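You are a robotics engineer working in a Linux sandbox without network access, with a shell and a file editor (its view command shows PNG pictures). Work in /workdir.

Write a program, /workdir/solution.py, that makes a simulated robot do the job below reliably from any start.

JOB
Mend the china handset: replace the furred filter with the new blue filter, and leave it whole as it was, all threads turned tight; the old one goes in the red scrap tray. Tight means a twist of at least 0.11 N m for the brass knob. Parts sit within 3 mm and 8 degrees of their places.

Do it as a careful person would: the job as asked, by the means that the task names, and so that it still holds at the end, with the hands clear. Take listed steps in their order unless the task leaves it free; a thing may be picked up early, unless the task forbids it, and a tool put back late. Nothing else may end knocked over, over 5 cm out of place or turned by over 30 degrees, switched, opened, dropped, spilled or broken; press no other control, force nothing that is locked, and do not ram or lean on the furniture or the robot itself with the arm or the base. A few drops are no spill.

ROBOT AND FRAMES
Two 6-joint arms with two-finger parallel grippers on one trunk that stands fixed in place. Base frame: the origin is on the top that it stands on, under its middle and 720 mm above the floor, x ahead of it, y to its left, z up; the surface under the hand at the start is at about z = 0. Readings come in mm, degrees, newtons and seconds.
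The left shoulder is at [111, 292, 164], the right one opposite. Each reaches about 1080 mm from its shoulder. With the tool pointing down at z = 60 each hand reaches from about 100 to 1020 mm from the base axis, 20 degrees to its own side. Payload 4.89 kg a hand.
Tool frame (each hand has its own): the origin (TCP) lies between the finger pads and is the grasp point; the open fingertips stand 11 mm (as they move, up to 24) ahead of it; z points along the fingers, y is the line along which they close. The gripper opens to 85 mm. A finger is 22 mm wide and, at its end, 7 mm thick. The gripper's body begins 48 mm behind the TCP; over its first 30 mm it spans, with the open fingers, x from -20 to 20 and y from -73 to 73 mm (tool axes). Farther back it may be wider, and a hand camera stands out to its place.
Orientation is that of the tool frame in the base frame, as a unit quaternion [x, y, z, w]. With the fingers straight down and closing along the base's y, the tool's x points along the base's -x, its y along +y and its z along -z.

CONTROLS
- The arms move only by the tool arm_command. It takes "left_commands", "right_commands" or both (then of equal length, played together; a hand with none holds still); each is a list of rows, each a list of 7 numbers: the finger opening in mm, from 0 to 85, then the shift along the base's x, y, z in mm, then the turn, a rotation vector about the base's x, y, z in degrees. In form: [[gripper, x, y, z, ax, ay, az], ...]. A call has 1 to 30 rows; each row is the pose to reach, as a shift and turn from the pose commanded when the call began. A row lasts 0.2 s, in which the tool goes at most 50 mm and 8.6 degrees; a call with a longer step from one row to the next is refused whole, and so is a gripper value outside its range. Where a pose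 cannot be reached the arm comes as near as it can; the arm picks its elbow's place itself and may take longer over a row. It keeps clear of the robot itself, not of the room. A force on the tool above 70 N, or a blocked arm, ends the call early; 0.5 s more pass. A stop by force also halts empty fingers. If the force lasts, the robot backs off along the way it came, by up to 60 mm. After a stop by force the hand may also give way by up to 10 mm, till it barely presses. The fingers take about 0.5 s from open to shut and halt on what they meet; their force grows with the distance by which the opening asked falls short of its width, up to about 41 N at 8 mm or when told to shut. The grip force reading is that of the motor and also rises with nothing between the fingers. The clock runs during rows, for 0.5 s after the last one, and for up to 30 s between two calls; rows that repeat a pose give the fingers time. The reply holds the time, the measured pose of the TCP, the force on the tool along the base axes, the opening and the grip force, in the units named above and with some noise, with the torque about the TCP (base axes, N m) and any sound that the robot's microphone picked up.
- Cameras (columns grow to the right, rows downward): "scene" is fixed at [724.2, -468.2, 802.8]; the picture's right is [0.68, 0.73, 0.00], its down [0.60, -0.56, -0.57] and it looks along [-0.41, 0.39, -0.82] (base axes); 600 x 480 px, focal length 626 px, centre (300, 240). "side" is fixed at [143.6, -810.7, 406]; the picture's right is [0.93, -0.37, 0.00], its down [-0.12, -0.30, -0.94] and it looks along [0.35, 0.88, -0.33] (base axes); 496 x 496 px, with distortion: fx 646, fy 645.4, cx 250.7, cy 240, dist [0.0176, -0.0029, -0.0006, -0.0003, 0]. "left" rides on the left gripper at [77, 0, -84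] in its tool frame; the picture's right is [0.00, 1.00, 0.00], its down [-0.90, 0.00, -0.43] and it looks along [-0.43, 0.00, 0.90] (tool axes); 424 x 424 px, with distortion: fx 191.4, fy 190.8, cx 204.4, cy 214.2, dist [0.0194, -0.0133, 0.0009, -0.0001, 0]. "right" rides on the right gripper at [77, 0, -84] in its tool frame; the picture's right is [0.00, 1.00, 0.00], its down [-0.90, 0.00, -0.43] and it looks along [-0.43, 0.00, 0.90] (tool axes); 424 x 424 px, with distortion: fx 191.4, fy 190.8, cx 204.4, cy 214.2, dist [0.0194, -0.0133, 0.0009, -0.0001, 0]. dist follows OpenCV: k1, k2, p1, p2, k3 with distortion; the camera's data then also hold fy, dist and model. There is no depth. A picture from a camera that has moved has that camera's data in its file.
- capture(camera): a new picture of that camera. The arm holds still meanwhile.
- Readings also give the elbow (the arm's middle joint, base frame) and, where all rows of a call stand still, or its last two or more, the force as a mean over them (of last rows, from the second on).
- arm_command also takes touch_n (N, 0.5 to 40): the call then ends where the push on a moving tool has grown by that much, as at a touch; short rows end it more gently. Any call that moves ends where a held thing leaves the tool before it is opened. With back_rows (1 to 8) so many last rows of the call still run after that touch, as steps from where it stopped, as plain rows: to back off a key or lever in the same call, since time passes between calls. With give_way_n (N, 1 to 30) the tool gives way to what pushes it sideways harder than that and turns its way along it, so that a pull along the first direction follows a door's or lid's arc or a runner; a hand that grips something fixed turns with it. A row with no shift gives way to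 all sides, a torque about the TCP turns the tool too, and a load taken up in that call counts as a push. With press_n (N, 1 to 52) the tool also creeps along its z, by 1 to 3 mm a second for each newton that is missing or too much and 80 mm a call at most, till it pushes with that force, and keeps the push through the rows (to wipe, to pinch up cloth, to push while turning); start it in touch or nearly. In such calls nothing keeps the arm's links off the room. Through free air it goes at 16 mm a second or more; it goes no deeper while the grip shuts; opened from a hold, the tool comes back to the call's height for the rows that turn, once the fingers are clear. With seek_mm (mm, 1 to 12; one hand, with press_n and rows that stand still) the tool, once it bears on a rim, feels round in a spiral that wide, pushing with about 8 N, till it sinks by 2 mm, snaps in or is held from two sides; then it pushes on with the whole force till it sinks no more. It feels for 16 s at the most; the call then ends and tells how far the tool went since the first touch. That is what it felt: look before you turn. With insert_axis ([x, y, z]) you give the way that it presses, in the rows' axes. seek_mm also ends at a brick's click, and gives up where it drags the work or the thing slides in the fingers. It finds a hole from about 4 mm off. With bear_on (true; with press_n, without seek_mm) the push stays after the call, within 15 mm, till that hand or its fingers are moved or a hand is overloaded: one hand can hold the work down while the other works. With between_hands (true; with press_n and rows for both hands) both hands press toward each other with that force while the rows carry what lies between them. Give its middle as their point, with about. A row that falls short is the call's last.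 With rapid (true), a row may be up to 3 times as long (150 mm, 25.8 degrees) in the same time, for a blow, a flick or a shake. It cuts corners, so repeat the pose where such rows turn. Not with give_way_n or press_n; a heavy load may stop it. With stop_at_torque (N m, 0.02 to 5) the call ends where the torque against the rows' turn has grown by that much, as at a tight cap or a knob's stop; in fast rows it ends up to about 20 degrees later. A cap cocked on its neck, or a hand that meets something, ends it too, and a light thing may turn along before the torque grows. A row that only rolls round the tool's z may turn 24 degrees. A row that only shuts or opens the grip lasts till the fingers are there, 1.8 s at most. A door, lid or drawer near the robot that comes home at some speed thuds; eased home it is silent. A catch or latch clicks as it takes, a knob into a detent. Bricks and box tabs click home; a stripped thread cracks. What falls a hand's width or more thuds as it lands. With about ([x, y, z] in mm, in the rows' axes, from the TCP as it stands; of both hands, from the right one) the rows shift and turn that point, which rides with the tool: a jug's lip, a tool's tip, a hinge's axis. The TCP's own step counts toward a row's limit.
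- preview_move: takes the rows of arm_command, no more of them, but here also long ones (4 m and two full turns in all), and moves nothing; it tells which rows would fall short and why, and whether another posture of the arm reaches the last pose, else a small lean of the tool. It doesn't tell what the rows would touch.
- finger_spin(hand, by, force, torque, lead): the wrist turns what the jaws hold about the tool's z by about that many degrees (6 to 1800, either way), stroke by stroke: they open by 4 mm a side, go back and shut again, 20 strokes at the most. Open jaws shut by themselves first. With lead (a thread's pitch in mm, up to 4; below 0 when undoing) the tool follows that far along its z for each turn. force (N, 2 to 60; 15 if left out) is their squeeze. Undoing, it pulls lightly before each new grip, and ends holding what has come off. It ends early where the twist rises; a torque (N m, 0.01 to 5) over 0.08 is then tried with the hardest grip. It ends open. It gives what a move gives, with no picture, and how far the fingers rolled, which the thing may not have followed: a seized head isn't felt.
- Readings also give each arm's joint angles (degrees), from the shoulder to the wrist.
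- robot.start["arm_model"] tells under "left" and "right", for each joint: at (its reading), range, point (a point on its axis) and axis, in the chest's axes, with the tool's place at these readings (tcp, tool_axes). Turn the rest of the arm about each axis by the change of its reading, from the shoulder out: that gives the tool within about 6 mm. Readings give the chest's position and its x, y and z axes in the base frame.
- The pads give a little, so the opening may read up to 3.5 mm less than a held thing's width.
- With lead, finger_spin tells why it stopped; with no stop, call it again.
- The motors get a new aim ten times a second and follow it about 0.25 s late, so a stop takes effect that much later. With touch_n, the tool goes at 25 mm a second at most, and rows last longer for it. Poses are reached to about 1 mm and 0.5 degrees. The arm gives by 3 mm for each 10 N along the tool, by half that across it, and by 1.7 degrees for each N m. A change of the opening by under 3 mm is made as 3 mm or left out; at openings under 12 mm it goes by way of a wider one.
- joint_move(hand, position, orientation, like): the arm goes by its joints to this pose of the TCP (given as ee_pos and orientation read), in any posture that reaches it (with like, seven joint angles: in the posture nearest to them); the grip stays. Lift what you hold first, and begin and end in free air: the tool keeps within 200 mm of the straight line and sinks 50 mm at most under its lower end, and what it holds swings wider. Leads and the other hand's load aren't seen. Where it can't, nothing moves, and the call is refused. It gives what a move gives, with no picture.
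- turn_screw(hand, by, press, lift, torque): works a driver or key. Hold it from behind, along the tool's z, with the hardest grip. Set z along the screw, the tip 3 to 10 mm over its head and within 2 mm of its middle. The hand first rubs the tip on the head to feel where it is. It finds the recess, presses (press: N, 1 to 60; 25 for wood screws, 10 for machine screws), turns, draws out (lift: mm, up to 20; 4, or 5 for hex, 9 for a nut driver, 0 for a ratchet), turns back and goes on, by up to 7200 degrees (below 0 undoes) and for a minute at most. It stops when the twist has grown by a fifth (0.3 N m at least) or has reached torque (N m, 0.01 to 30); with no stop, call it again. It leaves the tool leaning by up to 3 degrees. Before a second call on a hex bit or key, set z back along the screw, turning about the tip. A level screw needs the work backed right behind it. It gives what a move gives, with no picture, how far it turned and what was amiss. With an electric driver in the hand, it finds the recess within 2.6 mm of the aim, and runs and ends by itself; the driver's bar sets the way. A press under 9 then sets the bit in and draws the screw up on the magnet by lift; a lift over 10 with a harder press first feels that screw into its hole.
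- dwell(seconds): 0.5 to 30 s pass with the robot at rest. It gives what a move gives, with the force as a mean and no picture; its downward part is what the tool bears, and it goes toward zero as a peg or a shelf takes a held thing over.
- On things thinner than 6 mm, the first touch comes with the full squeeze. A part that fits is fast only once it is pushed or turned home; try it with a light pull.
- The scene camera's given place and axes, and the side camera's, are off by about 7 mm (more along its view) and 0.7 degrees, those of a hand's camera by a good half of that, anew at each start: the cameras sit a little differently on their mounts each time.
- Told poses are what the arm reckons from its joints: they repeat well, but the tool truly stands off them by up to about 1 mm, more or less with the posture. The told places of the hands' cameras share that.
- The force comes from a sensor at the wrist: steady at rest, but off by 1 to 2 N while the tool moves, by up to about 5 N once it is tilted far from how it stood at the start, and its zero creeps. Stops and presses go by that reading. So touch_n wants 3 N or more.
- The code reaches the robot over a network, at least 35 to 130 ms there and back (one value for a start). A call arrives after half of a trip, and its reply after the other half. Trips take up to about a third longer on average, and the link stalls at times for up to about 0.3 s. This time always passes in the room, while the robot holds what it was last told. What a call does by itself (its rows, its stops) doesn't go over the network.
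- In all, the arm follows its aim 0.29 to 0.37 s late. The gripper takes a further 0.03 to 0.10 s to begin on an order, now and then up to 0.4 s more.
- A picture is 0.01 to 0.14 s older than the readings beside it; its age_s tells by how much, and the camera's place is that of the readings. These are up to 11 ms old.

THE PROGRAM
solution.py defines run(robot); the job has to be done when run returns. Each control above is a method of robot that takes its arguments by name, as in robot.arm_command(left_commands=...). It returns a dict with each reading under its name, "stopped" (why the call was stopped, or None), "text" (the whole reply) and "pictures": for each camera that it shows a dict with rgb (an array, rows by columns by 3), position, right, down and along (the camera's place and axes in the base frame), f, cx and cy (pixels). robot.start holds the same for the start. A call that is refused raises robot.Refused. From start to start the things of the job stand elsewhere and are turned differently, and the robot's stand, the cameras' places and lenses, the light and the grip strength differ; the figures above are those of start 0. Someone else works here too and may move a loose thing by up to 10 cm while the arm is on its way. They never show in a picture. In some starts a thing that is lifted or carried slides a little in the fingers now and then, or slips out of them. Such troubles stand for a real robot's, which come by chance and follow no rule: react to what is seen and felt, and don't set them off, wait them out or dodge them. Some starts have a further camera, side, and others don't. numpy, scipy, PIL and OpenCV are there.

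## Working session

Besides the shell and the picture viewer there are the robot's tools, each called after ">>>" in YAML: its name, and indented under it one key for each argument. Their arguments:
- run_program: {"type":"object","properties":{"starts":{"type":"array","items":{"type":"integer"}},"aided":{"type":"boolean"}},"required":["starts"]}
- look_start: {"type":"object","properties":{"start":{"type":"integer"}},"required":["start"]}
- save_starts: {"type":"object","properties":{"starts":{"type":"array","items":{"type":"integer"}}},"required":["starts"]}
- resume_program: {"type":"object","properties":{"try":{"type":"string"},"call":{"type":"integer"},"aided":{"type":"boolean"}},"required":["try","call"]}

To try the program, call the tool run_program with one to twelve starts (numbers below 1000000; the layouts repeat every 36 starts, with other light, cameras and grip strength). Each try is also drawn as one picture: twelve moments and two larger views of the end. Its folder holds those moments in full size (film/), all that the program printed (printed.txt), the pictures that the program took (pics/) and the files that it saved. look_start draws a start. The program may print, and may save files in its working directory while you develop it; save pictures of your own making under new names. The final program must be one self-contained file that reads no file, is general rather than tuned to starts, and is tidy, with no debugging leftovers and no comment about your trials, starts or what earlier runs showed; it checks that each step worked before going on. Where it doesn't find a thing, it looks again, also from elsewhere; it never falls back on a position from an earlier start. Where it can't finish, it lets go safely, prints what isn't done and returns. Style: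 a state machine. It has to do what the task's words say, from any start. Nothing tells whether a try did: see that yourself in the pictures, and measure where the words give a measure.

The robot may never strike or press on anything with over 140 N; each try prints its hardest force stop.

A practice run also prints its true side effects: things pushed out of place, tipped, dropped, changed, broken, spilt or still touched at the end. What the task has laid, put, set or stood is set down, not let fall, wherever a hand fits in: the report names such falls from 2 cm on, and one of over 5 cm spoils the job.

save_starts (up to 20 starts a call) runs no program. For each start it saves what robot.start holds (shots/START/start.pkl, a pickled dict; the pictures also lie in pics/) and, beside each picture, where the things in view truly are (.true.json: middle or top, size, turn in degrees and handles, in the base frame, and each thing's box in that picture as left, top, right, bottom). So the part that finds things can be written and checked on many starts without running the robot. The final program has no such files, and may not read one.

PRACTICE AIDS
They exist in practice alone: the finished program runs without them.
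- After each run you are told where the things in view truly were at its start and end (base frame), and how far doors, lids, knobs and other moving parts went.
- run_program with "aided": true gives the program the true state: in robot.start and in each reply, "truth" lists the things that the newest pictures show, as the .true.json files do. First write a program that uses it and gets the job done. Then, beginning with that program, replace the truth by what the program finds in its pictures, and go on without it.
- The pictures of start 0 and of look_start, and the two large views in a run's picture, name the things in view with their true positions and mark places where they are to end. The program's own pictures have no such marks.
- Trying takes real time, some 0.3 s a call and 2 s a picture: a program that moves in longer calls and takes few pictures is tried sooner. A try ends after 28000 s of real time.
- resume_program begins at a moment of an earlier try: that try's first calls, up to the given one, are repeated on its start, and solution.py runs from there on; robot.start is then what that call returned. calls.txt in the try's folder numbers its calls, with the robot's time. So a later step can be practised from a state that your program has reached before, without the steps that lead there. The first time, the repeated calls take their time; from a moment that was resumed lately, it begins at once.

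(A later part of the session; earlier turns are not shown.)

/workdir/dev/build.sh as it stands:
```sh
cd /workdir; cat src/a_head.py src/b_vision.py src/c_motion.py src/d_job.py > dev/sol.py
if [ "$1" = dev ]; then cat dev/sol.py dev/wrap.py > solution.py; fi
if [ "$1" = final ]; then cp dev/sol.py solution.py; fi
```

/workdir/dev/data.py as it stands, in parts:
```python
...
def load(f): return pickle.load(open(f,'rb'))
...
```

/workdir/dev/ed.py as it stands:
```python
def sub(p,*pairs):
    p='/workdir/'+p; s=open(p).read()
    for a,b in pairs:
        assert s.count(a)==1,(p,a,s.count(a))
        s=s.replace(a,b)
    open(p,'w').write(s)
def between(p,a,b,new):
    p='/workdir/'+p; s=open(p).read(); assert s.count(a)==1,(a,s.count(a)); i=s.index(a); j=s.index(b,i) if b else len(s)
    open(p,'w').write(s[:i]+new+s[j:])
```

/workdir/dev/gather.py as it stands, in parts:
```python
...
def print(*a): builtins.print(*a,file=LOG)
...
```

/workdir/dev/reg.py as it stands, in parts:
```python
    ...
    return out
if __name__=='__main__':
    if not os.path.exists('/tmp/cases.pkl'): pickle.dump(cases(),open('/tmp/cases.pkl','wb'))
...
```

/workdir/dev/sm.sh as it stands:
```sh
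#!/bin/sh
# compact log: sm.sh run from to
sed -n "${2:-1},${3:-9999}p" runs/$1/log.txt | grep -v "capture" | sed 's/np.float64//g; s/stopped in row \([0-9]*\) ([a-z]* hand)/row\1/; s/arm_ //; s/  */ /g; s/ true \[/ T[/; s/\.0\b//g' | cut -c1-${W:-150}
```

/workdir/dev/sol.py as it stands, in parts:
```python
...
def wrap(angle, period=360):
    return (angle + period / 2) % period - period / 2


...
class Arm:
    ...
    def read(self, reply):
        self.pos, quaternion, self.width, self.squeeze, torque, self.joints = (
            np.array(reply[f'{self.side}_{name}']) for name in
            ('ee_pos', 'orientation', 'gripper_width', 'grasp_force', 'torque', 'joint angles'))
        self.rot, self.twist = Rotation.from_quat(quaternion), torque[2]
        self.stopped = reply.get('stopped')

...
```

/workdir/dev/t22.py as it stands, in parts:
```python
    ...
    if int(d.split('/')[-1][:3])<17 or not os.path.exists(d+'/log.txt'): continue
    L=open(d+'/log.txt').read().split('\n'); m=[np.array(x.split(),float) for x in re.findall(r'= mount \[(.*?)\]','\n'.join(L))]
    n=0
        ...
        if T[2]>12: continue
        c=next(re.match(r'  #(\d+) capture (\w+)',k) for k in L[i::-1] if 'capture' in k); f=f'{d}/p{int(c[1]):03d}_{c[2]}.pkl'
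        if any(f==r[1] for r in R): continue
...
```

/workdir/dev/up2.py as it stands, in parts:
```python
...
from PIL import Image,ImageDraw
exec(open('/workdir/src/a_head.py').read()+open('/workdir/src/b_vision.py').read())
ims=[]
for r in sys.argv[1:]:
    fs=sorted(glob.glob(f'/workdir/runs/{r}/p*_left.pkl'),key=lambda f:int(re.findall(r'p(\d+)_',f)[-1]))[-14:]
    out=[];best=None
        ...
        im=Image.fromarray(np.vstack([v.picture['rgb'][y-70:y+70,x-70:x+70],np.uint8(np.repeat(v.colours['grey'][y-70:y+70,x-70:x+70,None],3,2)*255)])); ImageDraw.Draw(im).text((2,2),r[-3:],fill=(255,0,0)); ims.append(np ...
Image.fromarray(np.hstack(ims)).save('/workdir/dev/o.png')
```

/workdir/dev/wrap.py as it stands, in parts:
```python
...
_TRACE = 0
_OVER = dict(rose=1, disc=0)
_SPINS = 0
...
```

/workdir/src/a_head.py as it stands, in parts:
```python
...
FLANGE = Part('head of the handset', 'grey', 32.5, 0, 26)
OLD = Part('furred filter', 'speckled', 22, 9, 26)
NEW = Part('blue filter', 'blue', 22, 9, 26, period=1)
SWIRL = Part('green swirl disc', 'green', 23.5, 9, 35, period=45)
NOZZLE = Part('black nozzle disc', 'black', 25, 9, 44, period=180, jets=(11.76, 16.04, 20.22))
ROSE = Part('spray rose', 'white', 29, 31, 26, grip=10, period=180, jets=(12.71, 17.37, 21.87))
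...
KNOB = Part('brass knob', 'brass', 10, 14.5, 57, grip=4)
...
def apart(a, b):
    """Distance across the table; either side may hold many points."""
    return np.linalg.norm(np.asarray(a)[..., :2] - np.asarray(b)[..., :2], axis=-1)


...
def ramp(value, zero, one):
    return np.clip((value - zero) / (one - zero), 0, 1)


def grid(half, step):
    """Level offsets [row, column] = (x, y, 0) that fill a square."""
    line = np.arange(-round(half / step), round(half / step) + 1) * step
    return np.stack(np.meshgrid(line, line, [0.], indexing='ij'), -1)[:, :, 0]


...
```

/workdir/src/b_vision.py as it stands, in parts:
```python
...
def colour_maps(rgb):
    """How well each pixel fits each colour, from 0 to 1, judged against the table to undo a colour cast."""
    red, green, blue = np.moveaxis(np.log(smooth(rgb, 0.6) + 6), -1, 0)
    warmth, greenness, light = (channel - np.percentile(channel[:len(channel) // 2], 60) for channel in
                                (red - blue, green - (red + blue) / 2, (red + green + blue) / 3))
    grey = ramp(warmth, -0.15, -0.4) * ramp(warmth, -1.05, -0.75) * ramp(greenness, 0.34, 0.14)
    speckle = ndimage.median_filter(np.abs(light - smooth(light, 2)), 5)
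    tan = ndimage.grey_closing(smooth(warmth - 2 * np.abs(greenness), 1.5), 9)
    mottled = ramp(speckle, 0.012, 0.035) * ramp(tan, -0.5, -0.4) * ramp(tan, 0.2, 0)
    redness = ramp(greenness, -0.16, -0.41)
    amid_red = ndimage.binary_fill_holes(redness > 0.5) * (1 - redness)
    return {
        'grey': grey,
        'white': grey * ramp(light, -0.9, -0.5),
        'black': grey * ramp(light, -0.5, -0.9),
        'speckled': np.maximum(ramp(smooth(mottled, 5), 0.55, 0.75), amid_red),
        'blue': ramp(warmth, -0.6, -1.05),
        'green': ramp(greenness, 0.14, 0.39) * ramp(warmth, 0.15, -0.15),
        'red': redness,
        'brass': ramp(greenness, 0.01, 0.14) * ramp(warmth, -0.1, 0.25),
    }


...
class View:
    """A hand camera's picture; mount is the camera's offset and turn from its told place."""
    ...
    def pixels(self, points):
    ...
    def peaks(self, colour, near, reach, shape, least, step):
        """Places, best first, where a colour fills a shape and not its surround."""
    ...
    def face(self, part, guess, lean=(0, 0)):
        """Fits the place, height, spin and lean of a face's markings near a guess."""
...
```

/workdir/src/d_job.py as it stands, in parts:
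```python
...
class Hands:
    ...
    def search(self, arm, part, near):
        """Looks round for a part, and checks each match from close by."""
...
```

>>> run_program:
  starts: [360,363,365,384,389,390]
  aided: true

```text
start 360: the program ran to its end; ended at 1000 s after 359 calls; force stops 0; side effects: none; picture: runs/037_start360/film.png
truly, at the start (base frame, mm): china handset body middle [298.0, 70.0, 33.0], turned -90.0 degrees; blue filter middle [288.0, 397.0, 9.0], turned 180.0 degrees; spray rose middle [298.0, 142.0, 42.0], turned -90.0 degrees; brass knob middle [298.0, 142.0, 64.0], turned -90.0 degrees; scrap top [305.0, -176.0, 4.0], turned -110.0 degrees; bathroom cleaner spray middle [661.0, 350.0, 374.0], turned -180.0 degrees; bathroom cleaner trigger middle [693.0, 350.0, 437.0], turned to -0.0 degrees (shut 0.0, open 22.0); glass cleaner spray middle [661.0, 480.0, 374.0], turned -180.0 degrees; glass cleaner trigger middle [693.0, 480.0, 437.0], turned to -0.0 degrees (shut 0.0, open 22.0); cleaning sponge middle [650.0, 230.0, 277.0]; handset leaflet middle [622.0, -180.0, 133.0], turned -90.0 degrees; tile sponge middle [650.0, 110.0, 277.0]; red scrap tray middle [305.0, -176.0, 8.0], turned -110.0 degrees
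truly, at the end (base frame, mm): china handset body middle [297.0, 70.0, 33.0], turned -90.0 degrees; blue filter middle [298.0, 142.0, 31.0], turned -176.0 degrees; spray rose middle [298.0, 142.0, 42.0], turned -90.0 degrees; brass knob middle [297.0, 142.0, 64.0], turned -120.0 degrees; furred filter middle [306.0, -176.0, 9.0], turned -90.0 degrees; scrap top [305.0, -176.0, 4.0], turned -110.0 degrees; white spares tray middle [303.0, 352.0, 8.0], turned -95.0 degrees; glass cleaner spray middle [661.0, 480.0, 374.0], turned -180.0 degrees; bathroom cleaner spray middle [661.0, 350.0, 374.0], turned -180.0 degrees; red scrap tray middle [305.0, -176.0, 8.0], turned -110.0 degrees; cleaning sponge middle [650.0, 230.0, 277.0]; bathroom cleaner trigger middle [693.0, 350.0, 437.0], turned to -0.0 degrees (shut 0.0, open 22.0); handset leaflet middle [622.0, -180.0, 133.0], turned -90.0 degrees; tile sponge middle [650.0, 110.0, 277.0]
truly, parts that move: bathroom cleaner trigger turns from 0 (shut) to 22 (open) degrees: -0 at the start, -0 to -0 on the way, -0 at the end; glass cleaner trigger turns from 0 (shut) to 22 (open) degrees: -0 at the start, -0 to -0 on the way, -0 at the end
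strip: the spray rose has slipped out of the fingers
fit: the blue filter has slipped out of the fingers
The handset is mended, and the furred filter lies in the scrap tray.
calls 358 time 1000.2

start 363: the program ran to its end; ended at 900 s after 331 calls; force stops 0; side effects: none; picture: runs/037_start363/film.png
truly, at the start (base frame, mm): china handset body middle [248.0, -80.0, 33.0], turned -90.0 degrees; blue filter middle [195.0, 229.0, 5.0], turned -123.0 degrees; spray rose middle [248.0, -8.0, 42.0], turned -90.0 degrees; brass knob middle [248.0, -8.0, 64.0], turned -90.0 degrees; scrap top [268.0, -396.0, 4.0], turned -53.0 degrees; tile sponge middle [600.0, -40.0, 277.0]; cleaning sponge middle [600.0, 80.0, 277.0]; bathroom cleaner spray middle [611.0, 200.0, 374.0], turned -180.0 degrees; handset leaflet middle [528.0, -367.0, 133.0], turned -100.0 degrees; glass cleaner spray middle [611.0, 330.0, 374.0], turned -180.0 degrees; red scrap tray middle [268.0, -396.0, 8.0], turned -53.0 degrees
truly, at the end (base frame, mm): china handset body middle [251.0, -80.0, 33.0], turned -89.0 degrees; blue filter middle [250.0, -8.0, 31.0], turned -123.0 degrees; spray rose middle [250.0, -7.0, 42.0], turned 90.0 degrees; brass knob middle [249.0, -8.0, 64.0], turned -100.0 degrees; furred filter middle [288.0, -394.0, 9.0], turned -82.0 degrees; scrap top [268.0, -396.0, 4.0], turned -53.0 degrees; glass cleaner spray middle [611.0, 330.0, 374.0], turned -180.0 degrees; handset leaflet middle [528.0, -367.0, 133.0], turned -100.0 degrees; red scrap tray middle [268.0, -396.0, 8.0], turned -53.0 degrees; white spares tray middle [307.0, 194.0, 8.0], turned -93.0 degrees; tile sponge middle [600.0, -40.0, 277.0]; cleaning sponge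 middle [600.0, 80.0, 277.0]
strip: the spray rose has slipped out of the fingers
The handset is mended, and the furred filter lies in the scrap tray.
calls 330 time 899.9

start 365: the program ran to its end; ended at 864 s after 266 calls; force stops 0; side effects: none; picture: runs/037_start365/film.png
truly, at the start (base frame, mm): china handset body middle [298.0, -30.0, 33.0], turned -90.0 degrees; blue filter middle [308.0, 228.0, 9.0], turned 55.0 degrees; spray rose middle [298.0, 42.0, 42.0], turned -90.0 degrees; brass knob middle [298.0, 42.0, 64.0], turned -90.0 degrees; scrap top [335.0, -312.0, 4.0], turned -103.0 degrees; cleaning sponge middle [650.0, 130.0, 277.0]; bathroom cleaner spray middle [661.0, 250.0, 374.0], turned -180.0 degrees; tile sponge middle [650.0, 10.0, 277.0]; bathroom cleaner trigger middle [693.0, 250.0, 437.0], turned to -0.0 degrees (shut 0.0, open 22.0); glass cleaner spray middle [661.0, 380.0, 374.0], turned -180.0 degrees; handset leaflet middle [578.0, -342.0, 133.0], turned -99.0 degrees; white spares tray middle [341.0, 231.0, 8.0], turned -101.0 degrees; red scrap tray middle [335.0, -312.0, 8.0], turned -103.0 degrees
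truly, at the end (base frame, mm): china handset body middle [299.0, -30.0, 33.0], turned -90.0 degrees; blue filter middle [300.0, 42.0, 31.0], turned 56.0 degrees; spray rose middle [300.0, 41.0, 42.0], turned -91.0 degrees; brass knob middle [299.0, 41.0, 64.0], turned -107.0 degrees; furred filter middle [335.0, -312.0, 9.0], turned -90.0 degrees; scrap top [335.0, -312.0, 4.0], turned -103.0 degrees; red scrap tray middle [335.0, -312.0, 8.0], turned -103.0 degrees; glass cleaner spray middle [661.0, 380.0, 374.0], turned -180.0 degrees; handset leaflet middle [578.0, -342.0, 133.0], turned -99.0 degrees; bathroom cleaner spray middle [661.0, 250.0, 374.0], turned -180.0 degrees; white spares tray middle [341.0, 231.0, 8.0], turned -101.0 degrees; bathroom cleaner trigger middle [693.0, 250.0, 437.0], turned to -0.0 degrees (shut 0.0, open 22.0); cleaning sponge middle [650.0, 130.0, 277.0]
truly, parts that move: bathroom cleaner trigger turns from 0 (shut) to 22 (open) degrees: -0 at the start, -0 to -0 on the way, -0 at the end
strip: the spray rose has slipped out of the fingers
The handset is mended, and the furred filter lies in the scrap tray.
calls 265 time 864.2

start 384: the program ran to its end; ended at 902 s after 313 calls; force stops 0; side effects: none; picture: runs/037_start384/film.png
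truly, at the start (base frame, mm): china handset body middle [198.0, -130.0, 33.0], turned -90.0 degrees; blue filter middle [222.0, 152.0, 9.0], turned 158.0 degrees; spray rose middle [198.0, -58.0, 42.0], turned -90.0 degrees; brass knob middle [198.0, -58.0, 64.0], turned -90.0 degrees; scrap top [224.0, -381.0, 4.0], turned -82.0 degrees; cleaning sponge middle [550.0, 30.0, 277.0]; tile sponge middle [550.0, -90.0, 277.0]; bathroom cleaner spray middle [561.0, 150.0, 374.0], turned -180.0 degrees; glass cleaner spray middle [561.0, 280.0, 374.0], turned -180.0 degrees; handset leaflet middle [489.0, -390.0, 133.0], turned -82.0 degrees; white spares tray middle [258.0, 158.0, 8.0], turned -60.0 degrees
truly, at the end (base frame, mm): china handset body middle [199.0, -129.0, 33.0], turned -90.0 degrees; blue filter middle [199.0, -58.0, 31.0], turned 132.0 degrees; spray rose middle [198.0, -57.0, 42.0], turned -89.0 degrees; brass knob middle [199.0, -58.0, 64.0], turned -111.0 degrees; furred filter middle [243.0, -376.0, 9.0], turned -76.0 degrees; scrap top [224.0, -381.0, 4.0], turned -82.0 degrees; handset leaflet middle [489.0, -390.0, 133.0], turned -82.0 degrees; red scrap tray middle [224.0, -381.0, 8.0], turned -82.0 degrees; guest towel middle [531.0, 683.0, 341.0], its own corners [[543.0, 546.0, 218.0], [556.0, 817.0, 226.0], [522.0, 815.0, 224.0], [514.0, 550.0, 228.0]], 12% lying open; tile sponge middle [550.0, -90.0, 277.0]; bathroom cleaner spray middle [561.0, 150.0, 374.0], turned -180.0 degrees; white spares tray middle [258.0, 158.0, 8.0], turned -60.0 degrees; cleaning sponge middle [550.0, 30.0, 277.0]
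strip: the spray rose has slipped out of the fingers
The handset is mended, and the furred filter lies in the scrap tray.
calls 312 time 901.5

start 389: the program ran to its end; ended at 1257 s after 816 calls; force stops 0; side effects: none; picture: runs/037_start389/film.png
truly, at the start (base frame, mm): china handset body middle [198.0, -130.0, 33.0], turned -90.0 degrees; blue filter middle [187.0, 144.0, 9.0], turned 61.0 degrees; spray rose middle [198.0, -58.0, 42.0], turned -90.0 degrees; brass knob middle [198.0, -58.0, 64.0], turned -90.0 degrees; scrap top [235.0, -449.0, 4.0], turned -82.0 degrees; cleaning sponge middle [550.0, 30.0, 277.0]; tile sponge middle [550.0, -90.0, 277.0]; bathroom cleaner spray middle [561.0, 150.0, 374.0], turned -180.0 degrees; glass cleaner spray middle [561.0, 280.0, 374.0], turned -180.0 degrees; handset leaflet middle [497.0, -417.0, 133.0], turned -83.0 degrees; red scrap tray middle [235.0, -449.0, 8.0], turned -82.0 degrees; diverter collar middle [426.0, -592.0, -119.0], turned -90.0 degrees; bell shroud middle [360.0, -580.0, -107.0], turned -90.0 degrees
truly, at the end (base frame, mm): china handset body middle [199.0, -129.0, 33.0], turned -89.0 degrees; blue filter middle [187.0, 144.0, 9.0], turned 61.0 degrees; green swirl disc middle [198.0, -58.0, 40.0], turned -88.0 degrees; black nozzle disc middle [198.0, -58.0, 49.0], turned -82.0 degrees; spray rose middle [170.0, 20.0, 29.0], turned 142.0 degrees; brass knob middle [228.0, 22.0, 7.0], turned -88.0 degrees; furred filter middle [198.0, -57.0, 31.0], turned -89.0 degrees; scrap top [235.0, -449.0, 4.0], turned -82.0 degrees; white spares tray middle [206.0, 125.0, 8.0], turned -86.0 degrees; fuse shield tray middle [53.0, 0.0, -122.0], turned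 -90.0 degrees; handset leaflet middle [497.0, -417.0, 133.0], turned -83.0 degrees; white fuse shield middle [-39.0, 0.0, -120.0], turned -90.0 degrees; red fuse shield middle [-39.0, 70.0, -120.0], turned -90.0 degrees; tile sponge middle [550.0, -90.0, 277.0]; red scrap tray middle [235.0, -449.0, 8.0], turned -82.0 degrees; fuse carrier tray middle [53.0, -265.0, -118.0], turned -90.0 degrees
strip: the spray rose has slipped out of the fingers
turn_over: the upturned spray rose could not be picked up
turn_over: the upturned spray rose could not be picked up
turn_over: the upturned spray rose was not found
turn_over: the upturned spray rose was not found
turn_over: the upturned spray rose was not found
turn_over: the upturned spray rose was not found
Not done: scrapping the furred filter, fitting the blue filter, fitting the spray rose, fitting the brass knob, tightening the knob, the last check
calls 815 time 1257.1

start 390: the program ran to its end; ended at 949 s after 421 calls; force stops 0; side effects: none; picture: runs/037_start390/film.png
truly, at the start (base frame, mm): china handset body middle [198.0, -130.0, 33.0], turned -90.0 degrees; blue filter middle [215.0, 206.0, 9.0], turned -147.0 degrees; spray rose middle [198.0, -58.0, 42.0], turned -90.0 degrees; brass knob middle [198.0, -58.0, 64.0], turned -90.0 degrees; scrap top [220.0, -389.0, 4.0], turned -110.0 degrees; cleaning sponge middle [550.0, 30.0, 277.0]; tile sponge middle [550.0, -90.0, 277.0]; bathroom cleaner spray middle [561.0, 150.0, 374.0], turned -180.0 degrees; handset leaflet middle [484.0, -393.0, 133.0], turned -80.0 degrees; white spares tray middle [244.0, 195.0, 8.0], turned -118.0 degrees
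truly, at the end (base frame, mm): china handset body middle [199.0, -130.0, 33.0], turned -90.0 degrees; blue filter middle [199.0, -59.0, 31.0], turned -133.0 degrees; green swirl disc middle [199.0, -59.0, 40.0], turned -89.0 degrees; black nozzle disc middle [199.0, 71.0, 5.0], turned -144.0 degrees; spray rose middle [279.0, -28.0, 16.0], turned 0.0 degrees; brass knob middle [228.0, 22.0, 7.0], turned -90.0 degrees; furred filter middle [240.0, -383.0, 9.0], turned -79.0 degrees; scrap top [220.0, -389.0, 4.0], turned -110.0 degrees; white spares tray middle [245.0, 195.0, 8.0], turned -118.0 degrees; handset leaflet middle [484.0, -393.0, 133.0], turned -80.0 degrees; red scrap tray middle [220.0, -389.0, 8.0], turned -110.0 degrees; tile sponge middle [550.0, -90.0, 277.0]; cleaning sponge middle [550.0, 30.0, 277.0]
strip: the spray rose has slipped out of the fingers
Not done: fitting the black nozzle disc, fitting the spray rose, fitting the brass knob, tightening the knob, the last check
calls 420 time 949.0
```

```bash
cd /workdir && grep -c "^\* hand_over" runs/037_*/log.txt; n=$(grep -n "^\* hand_over" runs/037_start384/log.txt | head -1 | cut -d: -f1); W=150 dev/sm.sh 037_start384 $n $((n+20)); echo == 390; grep -E "^\* (fit|pick_up|park|turn_over|hand_over|lower|grasp)|= pick_up|TROUBLE|INJECT" runs/037_start390/log.txt | sed 's/np.float64//g' | cut -c1-150 | tail -48 | head -30; echo == 389; grep -E "upturned" runs/037_start389/log.txt | sed 's/np.float64//g; s/upturned spray rose/UP/' | cut -c1-130 | head -14
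```

```text
runs/037_start360/log.txt:1
runs/037_start363/log.txt:1
runs/037_start365/log.txt:0
runs/037_start384/log.txt:1
runs/037_start389/log.txt:0
runs/037_start390/log.txt:0
* hand_over
 #140 t458 l 8r [46 0 0 66 0 0 0] -> [93.9 -52.8 95.4] w 57.6 g 28.9 F [0 1 -1] Tz -0.03 
 #141 t460 l 9r [46 241 53 -24 0 0 -35] -> [335.6 0.3 71.2] w 57.6 g 28.5 F [-0 0 -1] Tz -0.02 
 #142 t462 l 5r [46 -0 -0 158 0 0 0] -> [334.7 -0.2 230.2] w 57.3 g 28.5 F [0 -0 0] Tz -0.03 
 #143 t465 l 11r [46 0 29 -22 -75 0 0] -> [335.2 29.3 208] w 57.3 g 29.3 F [1 -2 -0] Tz -0.14 
 #144 t469 r 17r [85 -5 278 -75 58 -58 76] -> [335.3 -62 224.4] w 84.8 g 0 F [-5 -4 2] Tz -0.58 
 #145 t472 r 9r [85 -0 58 -15 0 0 0] {'touch_n': 6} -> [335.1 -3.7 208.8] w 84.8 g 0 F [-5 -4 2] Tz -0.57 
 #146 t474 r 3r [46 0 0 0 0 0 0] -> [334.7 -4 208.9] w 57.6 g 28.6 F [-6 -4 3] Tz -0.57 
 #147 t475 l 3r [85 0 0 0 0 0 0] -> [334.8 28.7 207.6] w 85.1 g 0.1 F [0 -2 1] Tz -0.06 
 #148 t477 l 5r [85 0 58 16 0 0 0] -> [334.6 86.8 223.3] w 85.1 g 0 F [1 -2 1] Tz -0.15 
* park right
 #149 t480 l 11r [85 15 333 77 75 -0 0] -> [350.1 419.9 300.5] w 85.1 g 0 F [0 -0 0] Tz -0.01 
* lower right [308.9 -56.3 0] [-90 30 0]
 #150 t485 r 21r [46 0 19 -108 -15 122 -79] -> [335.5 15.3 101.6] w 57.6 g 28.9 F [-2 -2 1] Tz -0.13 
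 #151 t487 r 6r [46 0 5 -27 -9 20 -30] -> [335.7 20.4 73.8] w 57.6 g 28.7 F [-1 -2 1] Tz -0.04 
 #152 t488 r 4r [46 -26 -86 20 0 0 0] -> [308.9 -66 94.3] w 57.6 g 28.7 F [-2 -1 0] Tz -0.07 
 #153 t491 r 9r [46 0 0 -39 0 0 0] {'touch_n': 6} -> [309.1 -65.5 54.8] w 57.6 g 28.7 F [-1 -1 1] Tz -0.06 
 #154 t494 r 13r [46 0 -0 -28 0 0 0] {'touch_n': 4} -> [309 -65.3 32.8] w 57.6 g 28.3 F [-1 -1 1] Tz -0.04 STOP row12: the force on the tool change 
 = lower True
 #155 t495 r 3r [71 0 0 0 0 0 0] -> [309 -65.3 32.8] w 71.5 g 0 F [-1 -1 1] Tz -0.04 
 #156 t497 r 3r [71 0 0 72 0 0 0] -> [308.9 -66.3 105.4] w 71.5 g 0.2 F [-2 -1 1] Tz -0.1 
== 390
* grasp left blue filter [215.8 205.5 13.0] Grip(yaw=-15, lean=0, offset=(0.0), gap=6.5)
   = pick_up True
* fit
* pick_up left green swirl disc
* grasp left green swirl disc [268.1 51.2 9.0] Grip(yaw=0, lean=0, offset=(0.0), gap=6.5)
   = pick_up True
* fit
* pick_up left black nozzle disc
* grasp left black nozzle disc [198.4 71.7 9.0] Grip(yaw=0, lean=0, offset=(0.0), gap=6.5)
   = pick_up True
* grasp left black nozzle disc [197.8 -58.9 53.5] Grip(yaw=38.15550388507512, lean=0.0, offset=0.0, gap=3)
* park left
* lower left [198.2 71.4 0.0] [0.0 0.0 0.0]
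* fit
* pick_up left black nozzle disc
* grasp left black nozzle disc [199.1 71.0 9.0] Grip(yaw=0, lean=0, offset=(0.0), gap=6.5)
   = pick_up True
* grasp left black nozzle disc [197.9 -59.0 53.6] Grip(yaw=37.21344789624453, lean=0.0, offset=0.0, gap=3)
* park left
* lower left [198.2 71.3 0.0] [0.0 0.0 0.0]
* fit
* pick_up left black nozzle disc
* grasp left black nozzle disc [199.2 70.9 9.0] Grip(yaw=0, lean=0, offset=(0.0), gap=6.5)
   = pick_up True
* grasp left black nozzle disc [197.5 -59.2 53.7] Grip(yaw=26.107545491323606, lean=0.0, offset=0.0, gap=3)
* park left
* lower left [198.3 71.2 0.0] [0.0 0.0 0.0]
* fit
* pick_up left black nozzle disc
* grasp left black nozzle disc [200.2 70.5 9.0] Grip(yaw=0, lean=0, offset=(0.0), gap=6.5)
== 389
* search left UP [200.2 -50.4 31.0]
     measure UP [176.2 15.6 31.0] -> None true [170.0 20.0 29.0] yaw 142.0 tilt 90
     measure UP [232.4 84.1 35.0] -> None true [170.0 20.0 29.0] yaw 142.0 tilt 90
     measure UP [176.2 15.6 31.0] -> None true [170.0 20.0 29.0] yaw 142.0 tilt 90
     measure UP [224.8 170.0 35.0] -> None true [170.0 20.0 29.0] yaw 142.0 tilt 90
     measure UP [176.2 15.6 31.0] -> None true [170.0 20.0 29.0] yaw 142.0 tilt 90
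     measure UP [226.3 167.4 35.0] -> None true [170.0 20.0 29.0] yaw 142.0 tilt 90
     measure UP [229.3 131.4 35.0] -> None true [170.0 20.0 29.0] yaw 142.0 tilt 90
     measure UP [174.7 15.6 31.0] -> [175.3 21.2 31.0] s0.51 tilt 0.0 spin 0.0 true [170.0 20.0 29.0] yaw 142.0 tilt 90
* pick_up left UP
     measure UP [173.8 19.7 31.0] -> None true [170.0 20.0 29.0] yaw 142.0 tilt 90
* search left UP [175.3 21.2 31.0]
     measure UP [175.3 15.2 31.0] -> None true [170.0 20.0 29.0] yaw 142.0 tilt 90
     measure UP [231.1 84.8 35.0] -> None true [170.0 20.0 29.0] yaw 142.0 tilt 90
```

View /workdir/runs/037_start390/film.png

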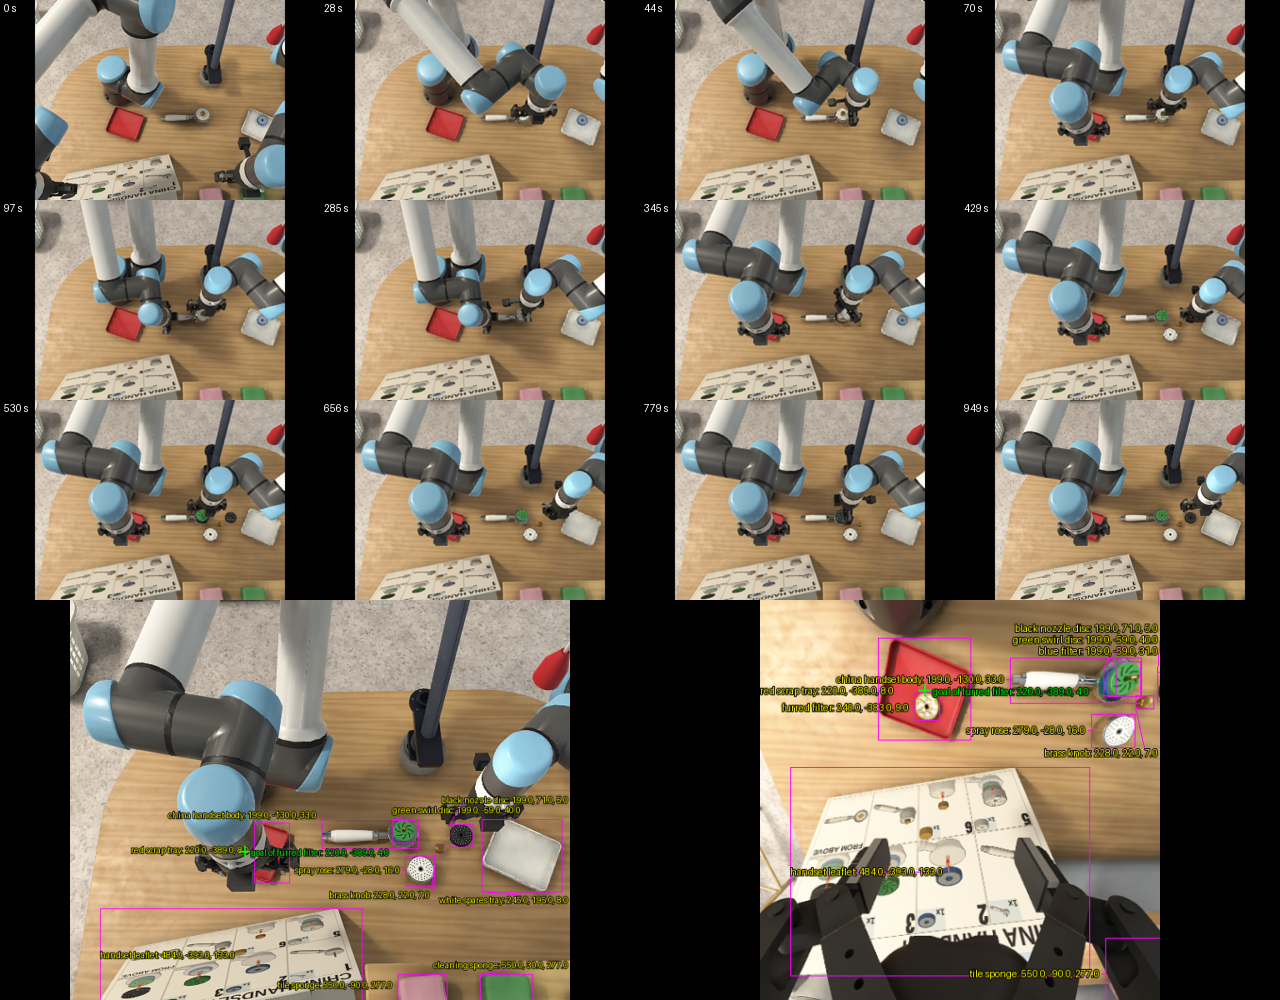

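```bash
cd /workdir && n=$(grep -n "lay_flat left black" runs/037_start390/log.txt | head -1 | cut -d: -f1); sed -n "$((n-14)),$((n+6))p" runs/037_start390/log.txt | cut -c1-170; grep "= mount" runs/037_start390/log.txt; grep "measure black" runs/037_start390/log.txt | cut -c1-120 | head -12
```

```text
* aim_at_stud
  #212 capture left
     measure green swirl disc [197.2 -58.5 44.0] -> [198.4 -58.8 44.0] s0.96 tilt 3.1 spin 2.5 true [198.0 -58.0 40.0] yaw -91.0 tilt 0
     measure black nozzle disc [233.6 -58.5 83.0] -> [233.8 -59.1 83.0] s0.94 tilt 0.3 spin 90.8 true [234.0 -58.0 79.0] yaw -89.0 tilt 0
   = aim_at_stud [198.2 -58.6 0.0][-0.5 0.0 0.0]
* slip_on [198.2 -58.6 0.0] [-0.5 0.0 0.0]
  #213 t548 arm_ l 4r [38 -36 0 0 0 0 -0]  -> [198.4 -58.2 95.9] w 49.9 g 37.6 F [0 0 -0] Tz 0.0  
  #214 t551 arm_ l 13r [38 -0 -0 -36 0 0 0] {'touch_n': 5} -> [198.6 -58.2 65.8] w 49.9 g 37.9 F [0 -0 1] Tz 0.01 STOP stopped in row 12 (left hand): the force on the too
  #215 t552 arm_ l 3r [63 0 0 0 0 0 0]  -> [198.5 -58.2 65.7] w 62.8 g 0.1 F [0 0 0] Tz 0.01  
  #216 t553 arm_ l 2r [63 0 0 39 0 0 0]  -> [198.5 -58.3 105.1] w 62.8 g 0.1 F [-0 0 -0] Tz -0.01  
  #217 t554 arm_ l 2r [85 -0 -0 -0 -0 -0 0]  -> [198.5 -58.3 105.0] w 85.1 g 0.1 F [-0 -0 -1] Tz -0.01  
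  #218 capture left
  #219 t556 arm_ l 2r [85 0 0 0 0 0 0]  -> [198.5 -58.3 105.0] w 85.1 g 0.0 F [-0 0 -1] Tz -0.01  
  #220 capture left
* lay_flat left black nozzle disc
  #221 t557 arm_ l 2r [85 -0 -0 10 0 0 0]  -> [197.8 -58.5 115.4] w 85.1 g 0.0 F [0 0 -0] Tz -0.02  
  #222 capture left
     aslant black nozzle disc [198.2 -58.6 53.0] -> None true [198.0 -58.0 49.0] tilt 0
  #223 t560 arm_ l 9r [85 0 -0 -0 0 0 -60]  -> [197.7 -58.6 115.2] w 85.1 g 0.0 F [-0 0 -0] Tz 0.0  
  #224 capture left
     aslant black nozzle disc [198.2 -58.6 53.0] -> None true [198.0 -58.0 49.0] tilt 0
   = mount [-0.33 -2.40 -2.59 -0.35 -0.46 -0.35] [198.2 -57.4 0.0]
   = mount [-1.25 3.09 -1.17 -0.03 -0.06 0.03] [198.1 -58.9 0.0]
     measure black nozzle disc [195.0 -56.4 53.0] -> [198.5 -57.6 53.0] s0.95 tilt 0.2 spin 90.8 true [198.0 -57.0 49.0]
     measure black nozzle disc [195.5 -56.1 53.0] -> [198.1 -57.7 53.0] s0.95 tilt 0.2 spin 90.8 true [198.0 -57.0 49.0]
     measure black nozzle disc [196.7 72.4 9.0] -> [198.3 71.7 9.0] s0.95 tilt 0.2 spin 90.7 true [198.0 73.0 5.0] yaw -
     measure black nozzle disc [196.8 73.2 9.0] -> [198.4 71.7 9.0] s0.96 tilt 0.2 spin 90.7 true [198.0 73.0 5.0] yaw -
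     measure black nozzle disc [233.6 -58.5 83.0] -> [233.8 -59.1 83.0] s0.94 tilt 0.3 spin 90.8 true [234.0 -58.0 79.0]
     measure black nozzle disc [196.7 71.4 9.0] -> [199.1 70.7 9.0] s0.95 tilt 0.1 spin 52.5 true [199.0 72.0 5.0] yaw -
     measure black nozzle disc [197.6 72.2 9.0] -> [199.1 71.0 9.0] s0.96 tilt 0.1 spin 52.5 true [199.0 72.0 5.0] yaw -
     measure black nozzle disc [233.2 -58.6 82.9] -> [232.7 -59.1 82.9] s0.94 tilt 0.2 spin 52.6 true [233.0 -58.0 78.0]
     measure black nozzle disc [197.2 70.9 9.0] -> [199.3 70.7 9.0] s0.94 tilt 0.3 spin 53.4 true [199.0 72.0 5.0] yaw -
     measure black nozzle disc [197.8 72.2 9.0] -> [199.2 70.9 9.0] s0.96 tilt 0.2 spin 53.4 true [199.0 72.0 5.0] yaw -
     measure black nozzle disc [233.1 -58.7 83.1] -> [233.4 -58.7 83.1] s0.94 tilt 0.2 spin 53.5 true [233.0 -58.0 79.0]
     measure black nozzle disc [198.1 71.6 9.0] -> [200.2 70.2 9.0] s0.94 tilt 0.3 spin 67.6 true [200.0 71.0 5.0] yaw -
```

```bash
cd /workdir && cat > dev/nz.py <<'EOF'
import sys,glob,pickle,re,numpy as np
from PIL import Image,ImageDraw
exec(open('/workdir/src/a_head.py').read()+open('/workdir/src/b_vision.py').read())
log=open('/workdir/runs/037_start390/log.txt').read().split('\n')
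first=[int(re.findall(r'#(\d+) capture',log[i-1])[0]) for i,l in enumerate(log) if 'measure black' in l and 'capture' in log[i-1]][:2]
ims=[]; top=np.array([198.2,-58.6,53])
for n in first+[218,222,224]:
    v=View(pickle.load(open(f'/workdir/runs/037_start390/p{n:03d}_left.pkl','rb'))['pic'],np.array([-1.25,3.09,-1.17,-0.03,-0.06,0.03]))
    r=apart(grid(34,1.5),[0,0]); print(n,[(np.round(b.top[:2]),round(float(b.score),2)) for b in v.peaks('black',top,15,r<25,0.0,1.5)], round(v.face(NOZZLE,top).score,2))
    y,x=v.pixels(top).astype(int); c=np.s_[y-60:y+60,x-60:x+60]
    im=Image.fromarray(np.vstack([v.picture['rgb'][c]]+[np.uint8(np.repeat(v.colours[k][c][...,None],3,2)*255) for k in('grey','black')])).resize((200,600)); ImageDraw.Draw(im).text((2,2),str(n),fill=(255,0,0)); ims.append(np.array(im))
Image.fromarray(np.hstack(ims)).save('/workdir/dev/o.png')
EOF
python3 dev/nz.py
```

```text
128 [(array([195., -57.]), 0.28)] 0.95
130 [(array([195., -57.]), 0.24)] 0.95
218 [(array([195., -59.]), 0.15), (array([210., -51.]), 0.15)] 0.95
222 [(array([186., -56.]), 0.12), (array([210., -56.]), 0.1)] 0.95
224 [(array([201., -69.]), 0.01)] 0.96
```

View /workdir/dev/o.png

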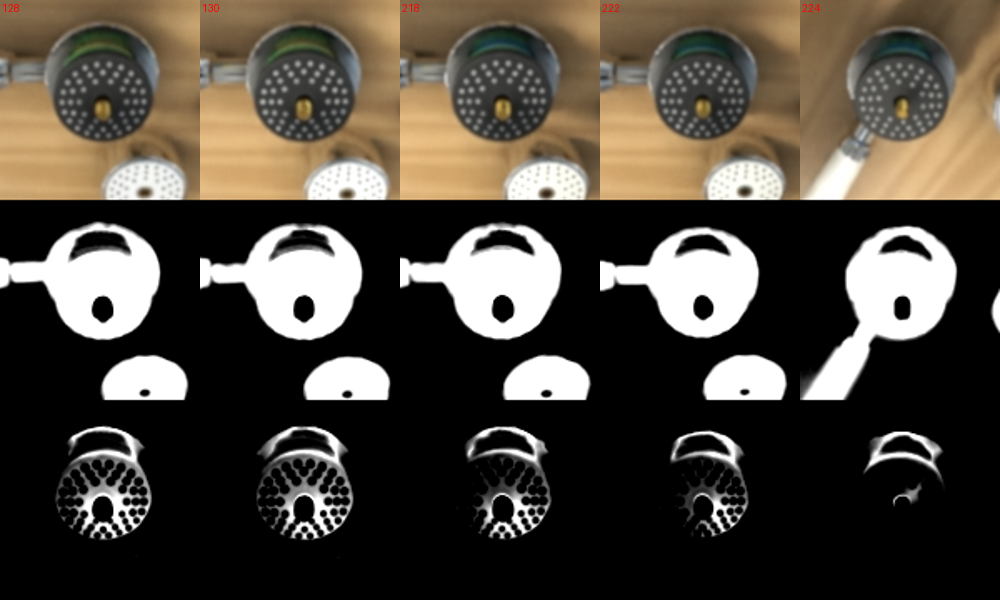

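```bash
cd /workdir && nproc && cat > dev/marg.py <<'EOF'
# blob scores at the places where parts were well measured, over all logged runs
import sys,glob,pickle,re,os,numpy as np
from multiprocessing import Pool
src=open('/workdir/src/a_head.py').read()+open('/workdir/src/b_vision.py').read()
exec(src.replace("        'grey': grey,","        'grey': grey, 'b2': grey * ramp(light, -0.2, -0.6), 'b3': grey * ramp(light, 0, -0.4), 'b4': grey * ramp(light, 0.2, -0.3),"))
P={p.name:p for p in (NEW,SWIRL,NOZZLE,ROSE,KNOB,OLD,FLANGE)}
def one(d):
    out=[]; mounts=[]; n=None
    try: L=open(d+'/log.txt').read().split('\n')
    except: return out
    for l in L:
        if '= mount' in l: mounts.append(np.array(re.findall(r'\[(.*?)\]',l)[0].split(),float))
        m=re.search(r'#(\d+) capture (\w+)',l)
        if m: n,cam=int(m[1]),m[2]; continue
        m=re.search(r'measure (.*?) \[.*?\] -> \[(.*?)\] s([\d.]+) tilt ([\d.]+)',l)
        if not m or m[1] not in P or len(mounts)<2 or float(m[4])>6: continue
        part=P[m[1]]; top=np.array(m[2].split(),float); f=f'{d}/p{n:03d}_{cam}.pkl'
        if top[2]>72 or not os.path.exists(f) or sum(o[1]==part.name for o in out)>=(9 if part is NOZZLE else 6): continue
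        v=View(pickle.load(open(f,'rb'))['pic'],mounts[-1] if cam=='left' else mounts[0])
        r=apart(grid(part.radius+9,1.5),[0,0]); shape=(r<6)|(np.abs(r-20.5)<2) if part is NEW else r<part.radius
        sc=[max([b.score for b in v.peaks(c,top,8,shape,-1,1.5)],default=0) for c in ([part.colour,'b2','b3','b4'] if part is NOZZLE else [part.colour])]
        out.append((d[-12:],part.name,n,top[2],float(m[3]),sc))
    return out
if __name__=='__main__':
    dirs=sorted(d for d in glob.glob('/workdir/runs/*') if glob.glob(d+'/p*_left.pkl') and os.path.basename(d)>='012')
    with Pool(4) as p: R=sum(p.map(one,dirs),[])
    pickle.dump(R,open('/workdir/dev/marg.pkl','wb')); print(len(dirs),'runs')
    for name in P:
        S=[r for r in R if r[1]==name]
        if not S: continue
        for k in range(len(S[0][5])):
            a=np.array([r[5][k] for r in S]); print(name,k,len(S),np.round(np.percentile(a,[0,1,5,50]),2),[(S[i][0],S[i][2],int(S[i][3])) for i in a.argsort()[:3]])
        print('    fit',np.round(np.percentile([r[4] for r in S],[0,1,5,50]),2))
EOF
time OMP_NUM_THREADS=1 python3 dev/marg.py
```

```text
2
100 runs
blue filter 0 392 [0.57 0.58 0.61 0.73] [('018_start233', 144, 35), ('018_start239', 150, 35), ('017_start191', 163, 35)]
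    fit [0.89 0.9  0.92 0.97]
green swirl disc 0 411 [0.79 0.8  0.82 0.9 ] [('018_start239', 99, 44), ('037_start365', 181, 44), ('018_start233', 97, 44)]
    fit [0.81 0.92 0.93 0.96]
black nozzle disc 0 458 [0.24 0.28 0.37 0.65] [('037_start390', 130, 53), ('021_start312', 99, 53), ('037_start390', 238, 9)]
black nozzle disc 1 458 [0.53 0.59 0.62 0.71] [('037_start390', 130, 53), ('021_start312', 99, 53), ('021_start312', 221, 53)]
black nozzle disc 2 458 [0.   0.32 0.61 0.7 ] [('022_start320', 242, 53), ('023_start329', 201, 53), ('019_start267', 202, 53)]
black nozzle disc 3 458 [0.   0.   0.56 0.69] [('035_start361', 207, 53), ('017_start194', 219, 53), ('023_start326', 198, 53)]
    fit [0.83 0.86 0.9  0.97]
spray rose 0 551 [0.54 0.55 0.57 0.61] [('018_start193', 53, 57), ('018_start193', 50, 57), ('018_start226', 52, 57)]
    fit [0.85 0.9  0.91 0.95]
brass knob 0 254 [0.   0.76 0.79 0.83] [('021_start320', 77, 14), ('021_start319', 64, 14), ('018_start187', 204, 14)]
    fit [0.73 0.75 0.79 0.84]
furred filter 0 167 [0.   0.   0.81 0.88] [('019_start262', 142, 9), ('019_start262', 234, 9), ('019_start262', 129, 9)]
    fit [0.56 0.57 0.63 0.91]
head of the handset 0 214 [0.44 0.46 0.46 0.72] [('019_start258', 112, 26), ('023_start329', 112, 26), ('037_start365', 136, 26)]
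    fit [0.53 0.68 0.78 0.84]
real	2m23.733s
user	4m33.754s
sys	0m2.737s
```

```bash
cd /workdir/dev && python3 - <<'EOF'
from ed import *
sub('src/b_vision.py', ("'black': grey * ramp(light, -0.5, -0.9),", "'black': grey * ramp(light, -0.2, -0.6),"))
sub('dev/wrap.py', ("_OVER = dict(rose=1, disc=0)", "_OVER = dict(rose=1, disc=0.3)"))
EOF
cd .. && python3 dev/nz.py && sh dev/build.sh dev
```

```text
128 [(array([197., -57.]), 0.57)] 0.95
130 [(array([195., -57.]), 0.53)] 0.95
218 [(array([195., -59.]), 0.46)] 0.95
222 [(array([195., -59.]), 0.41)] 0.95
224 [] 0.96
```

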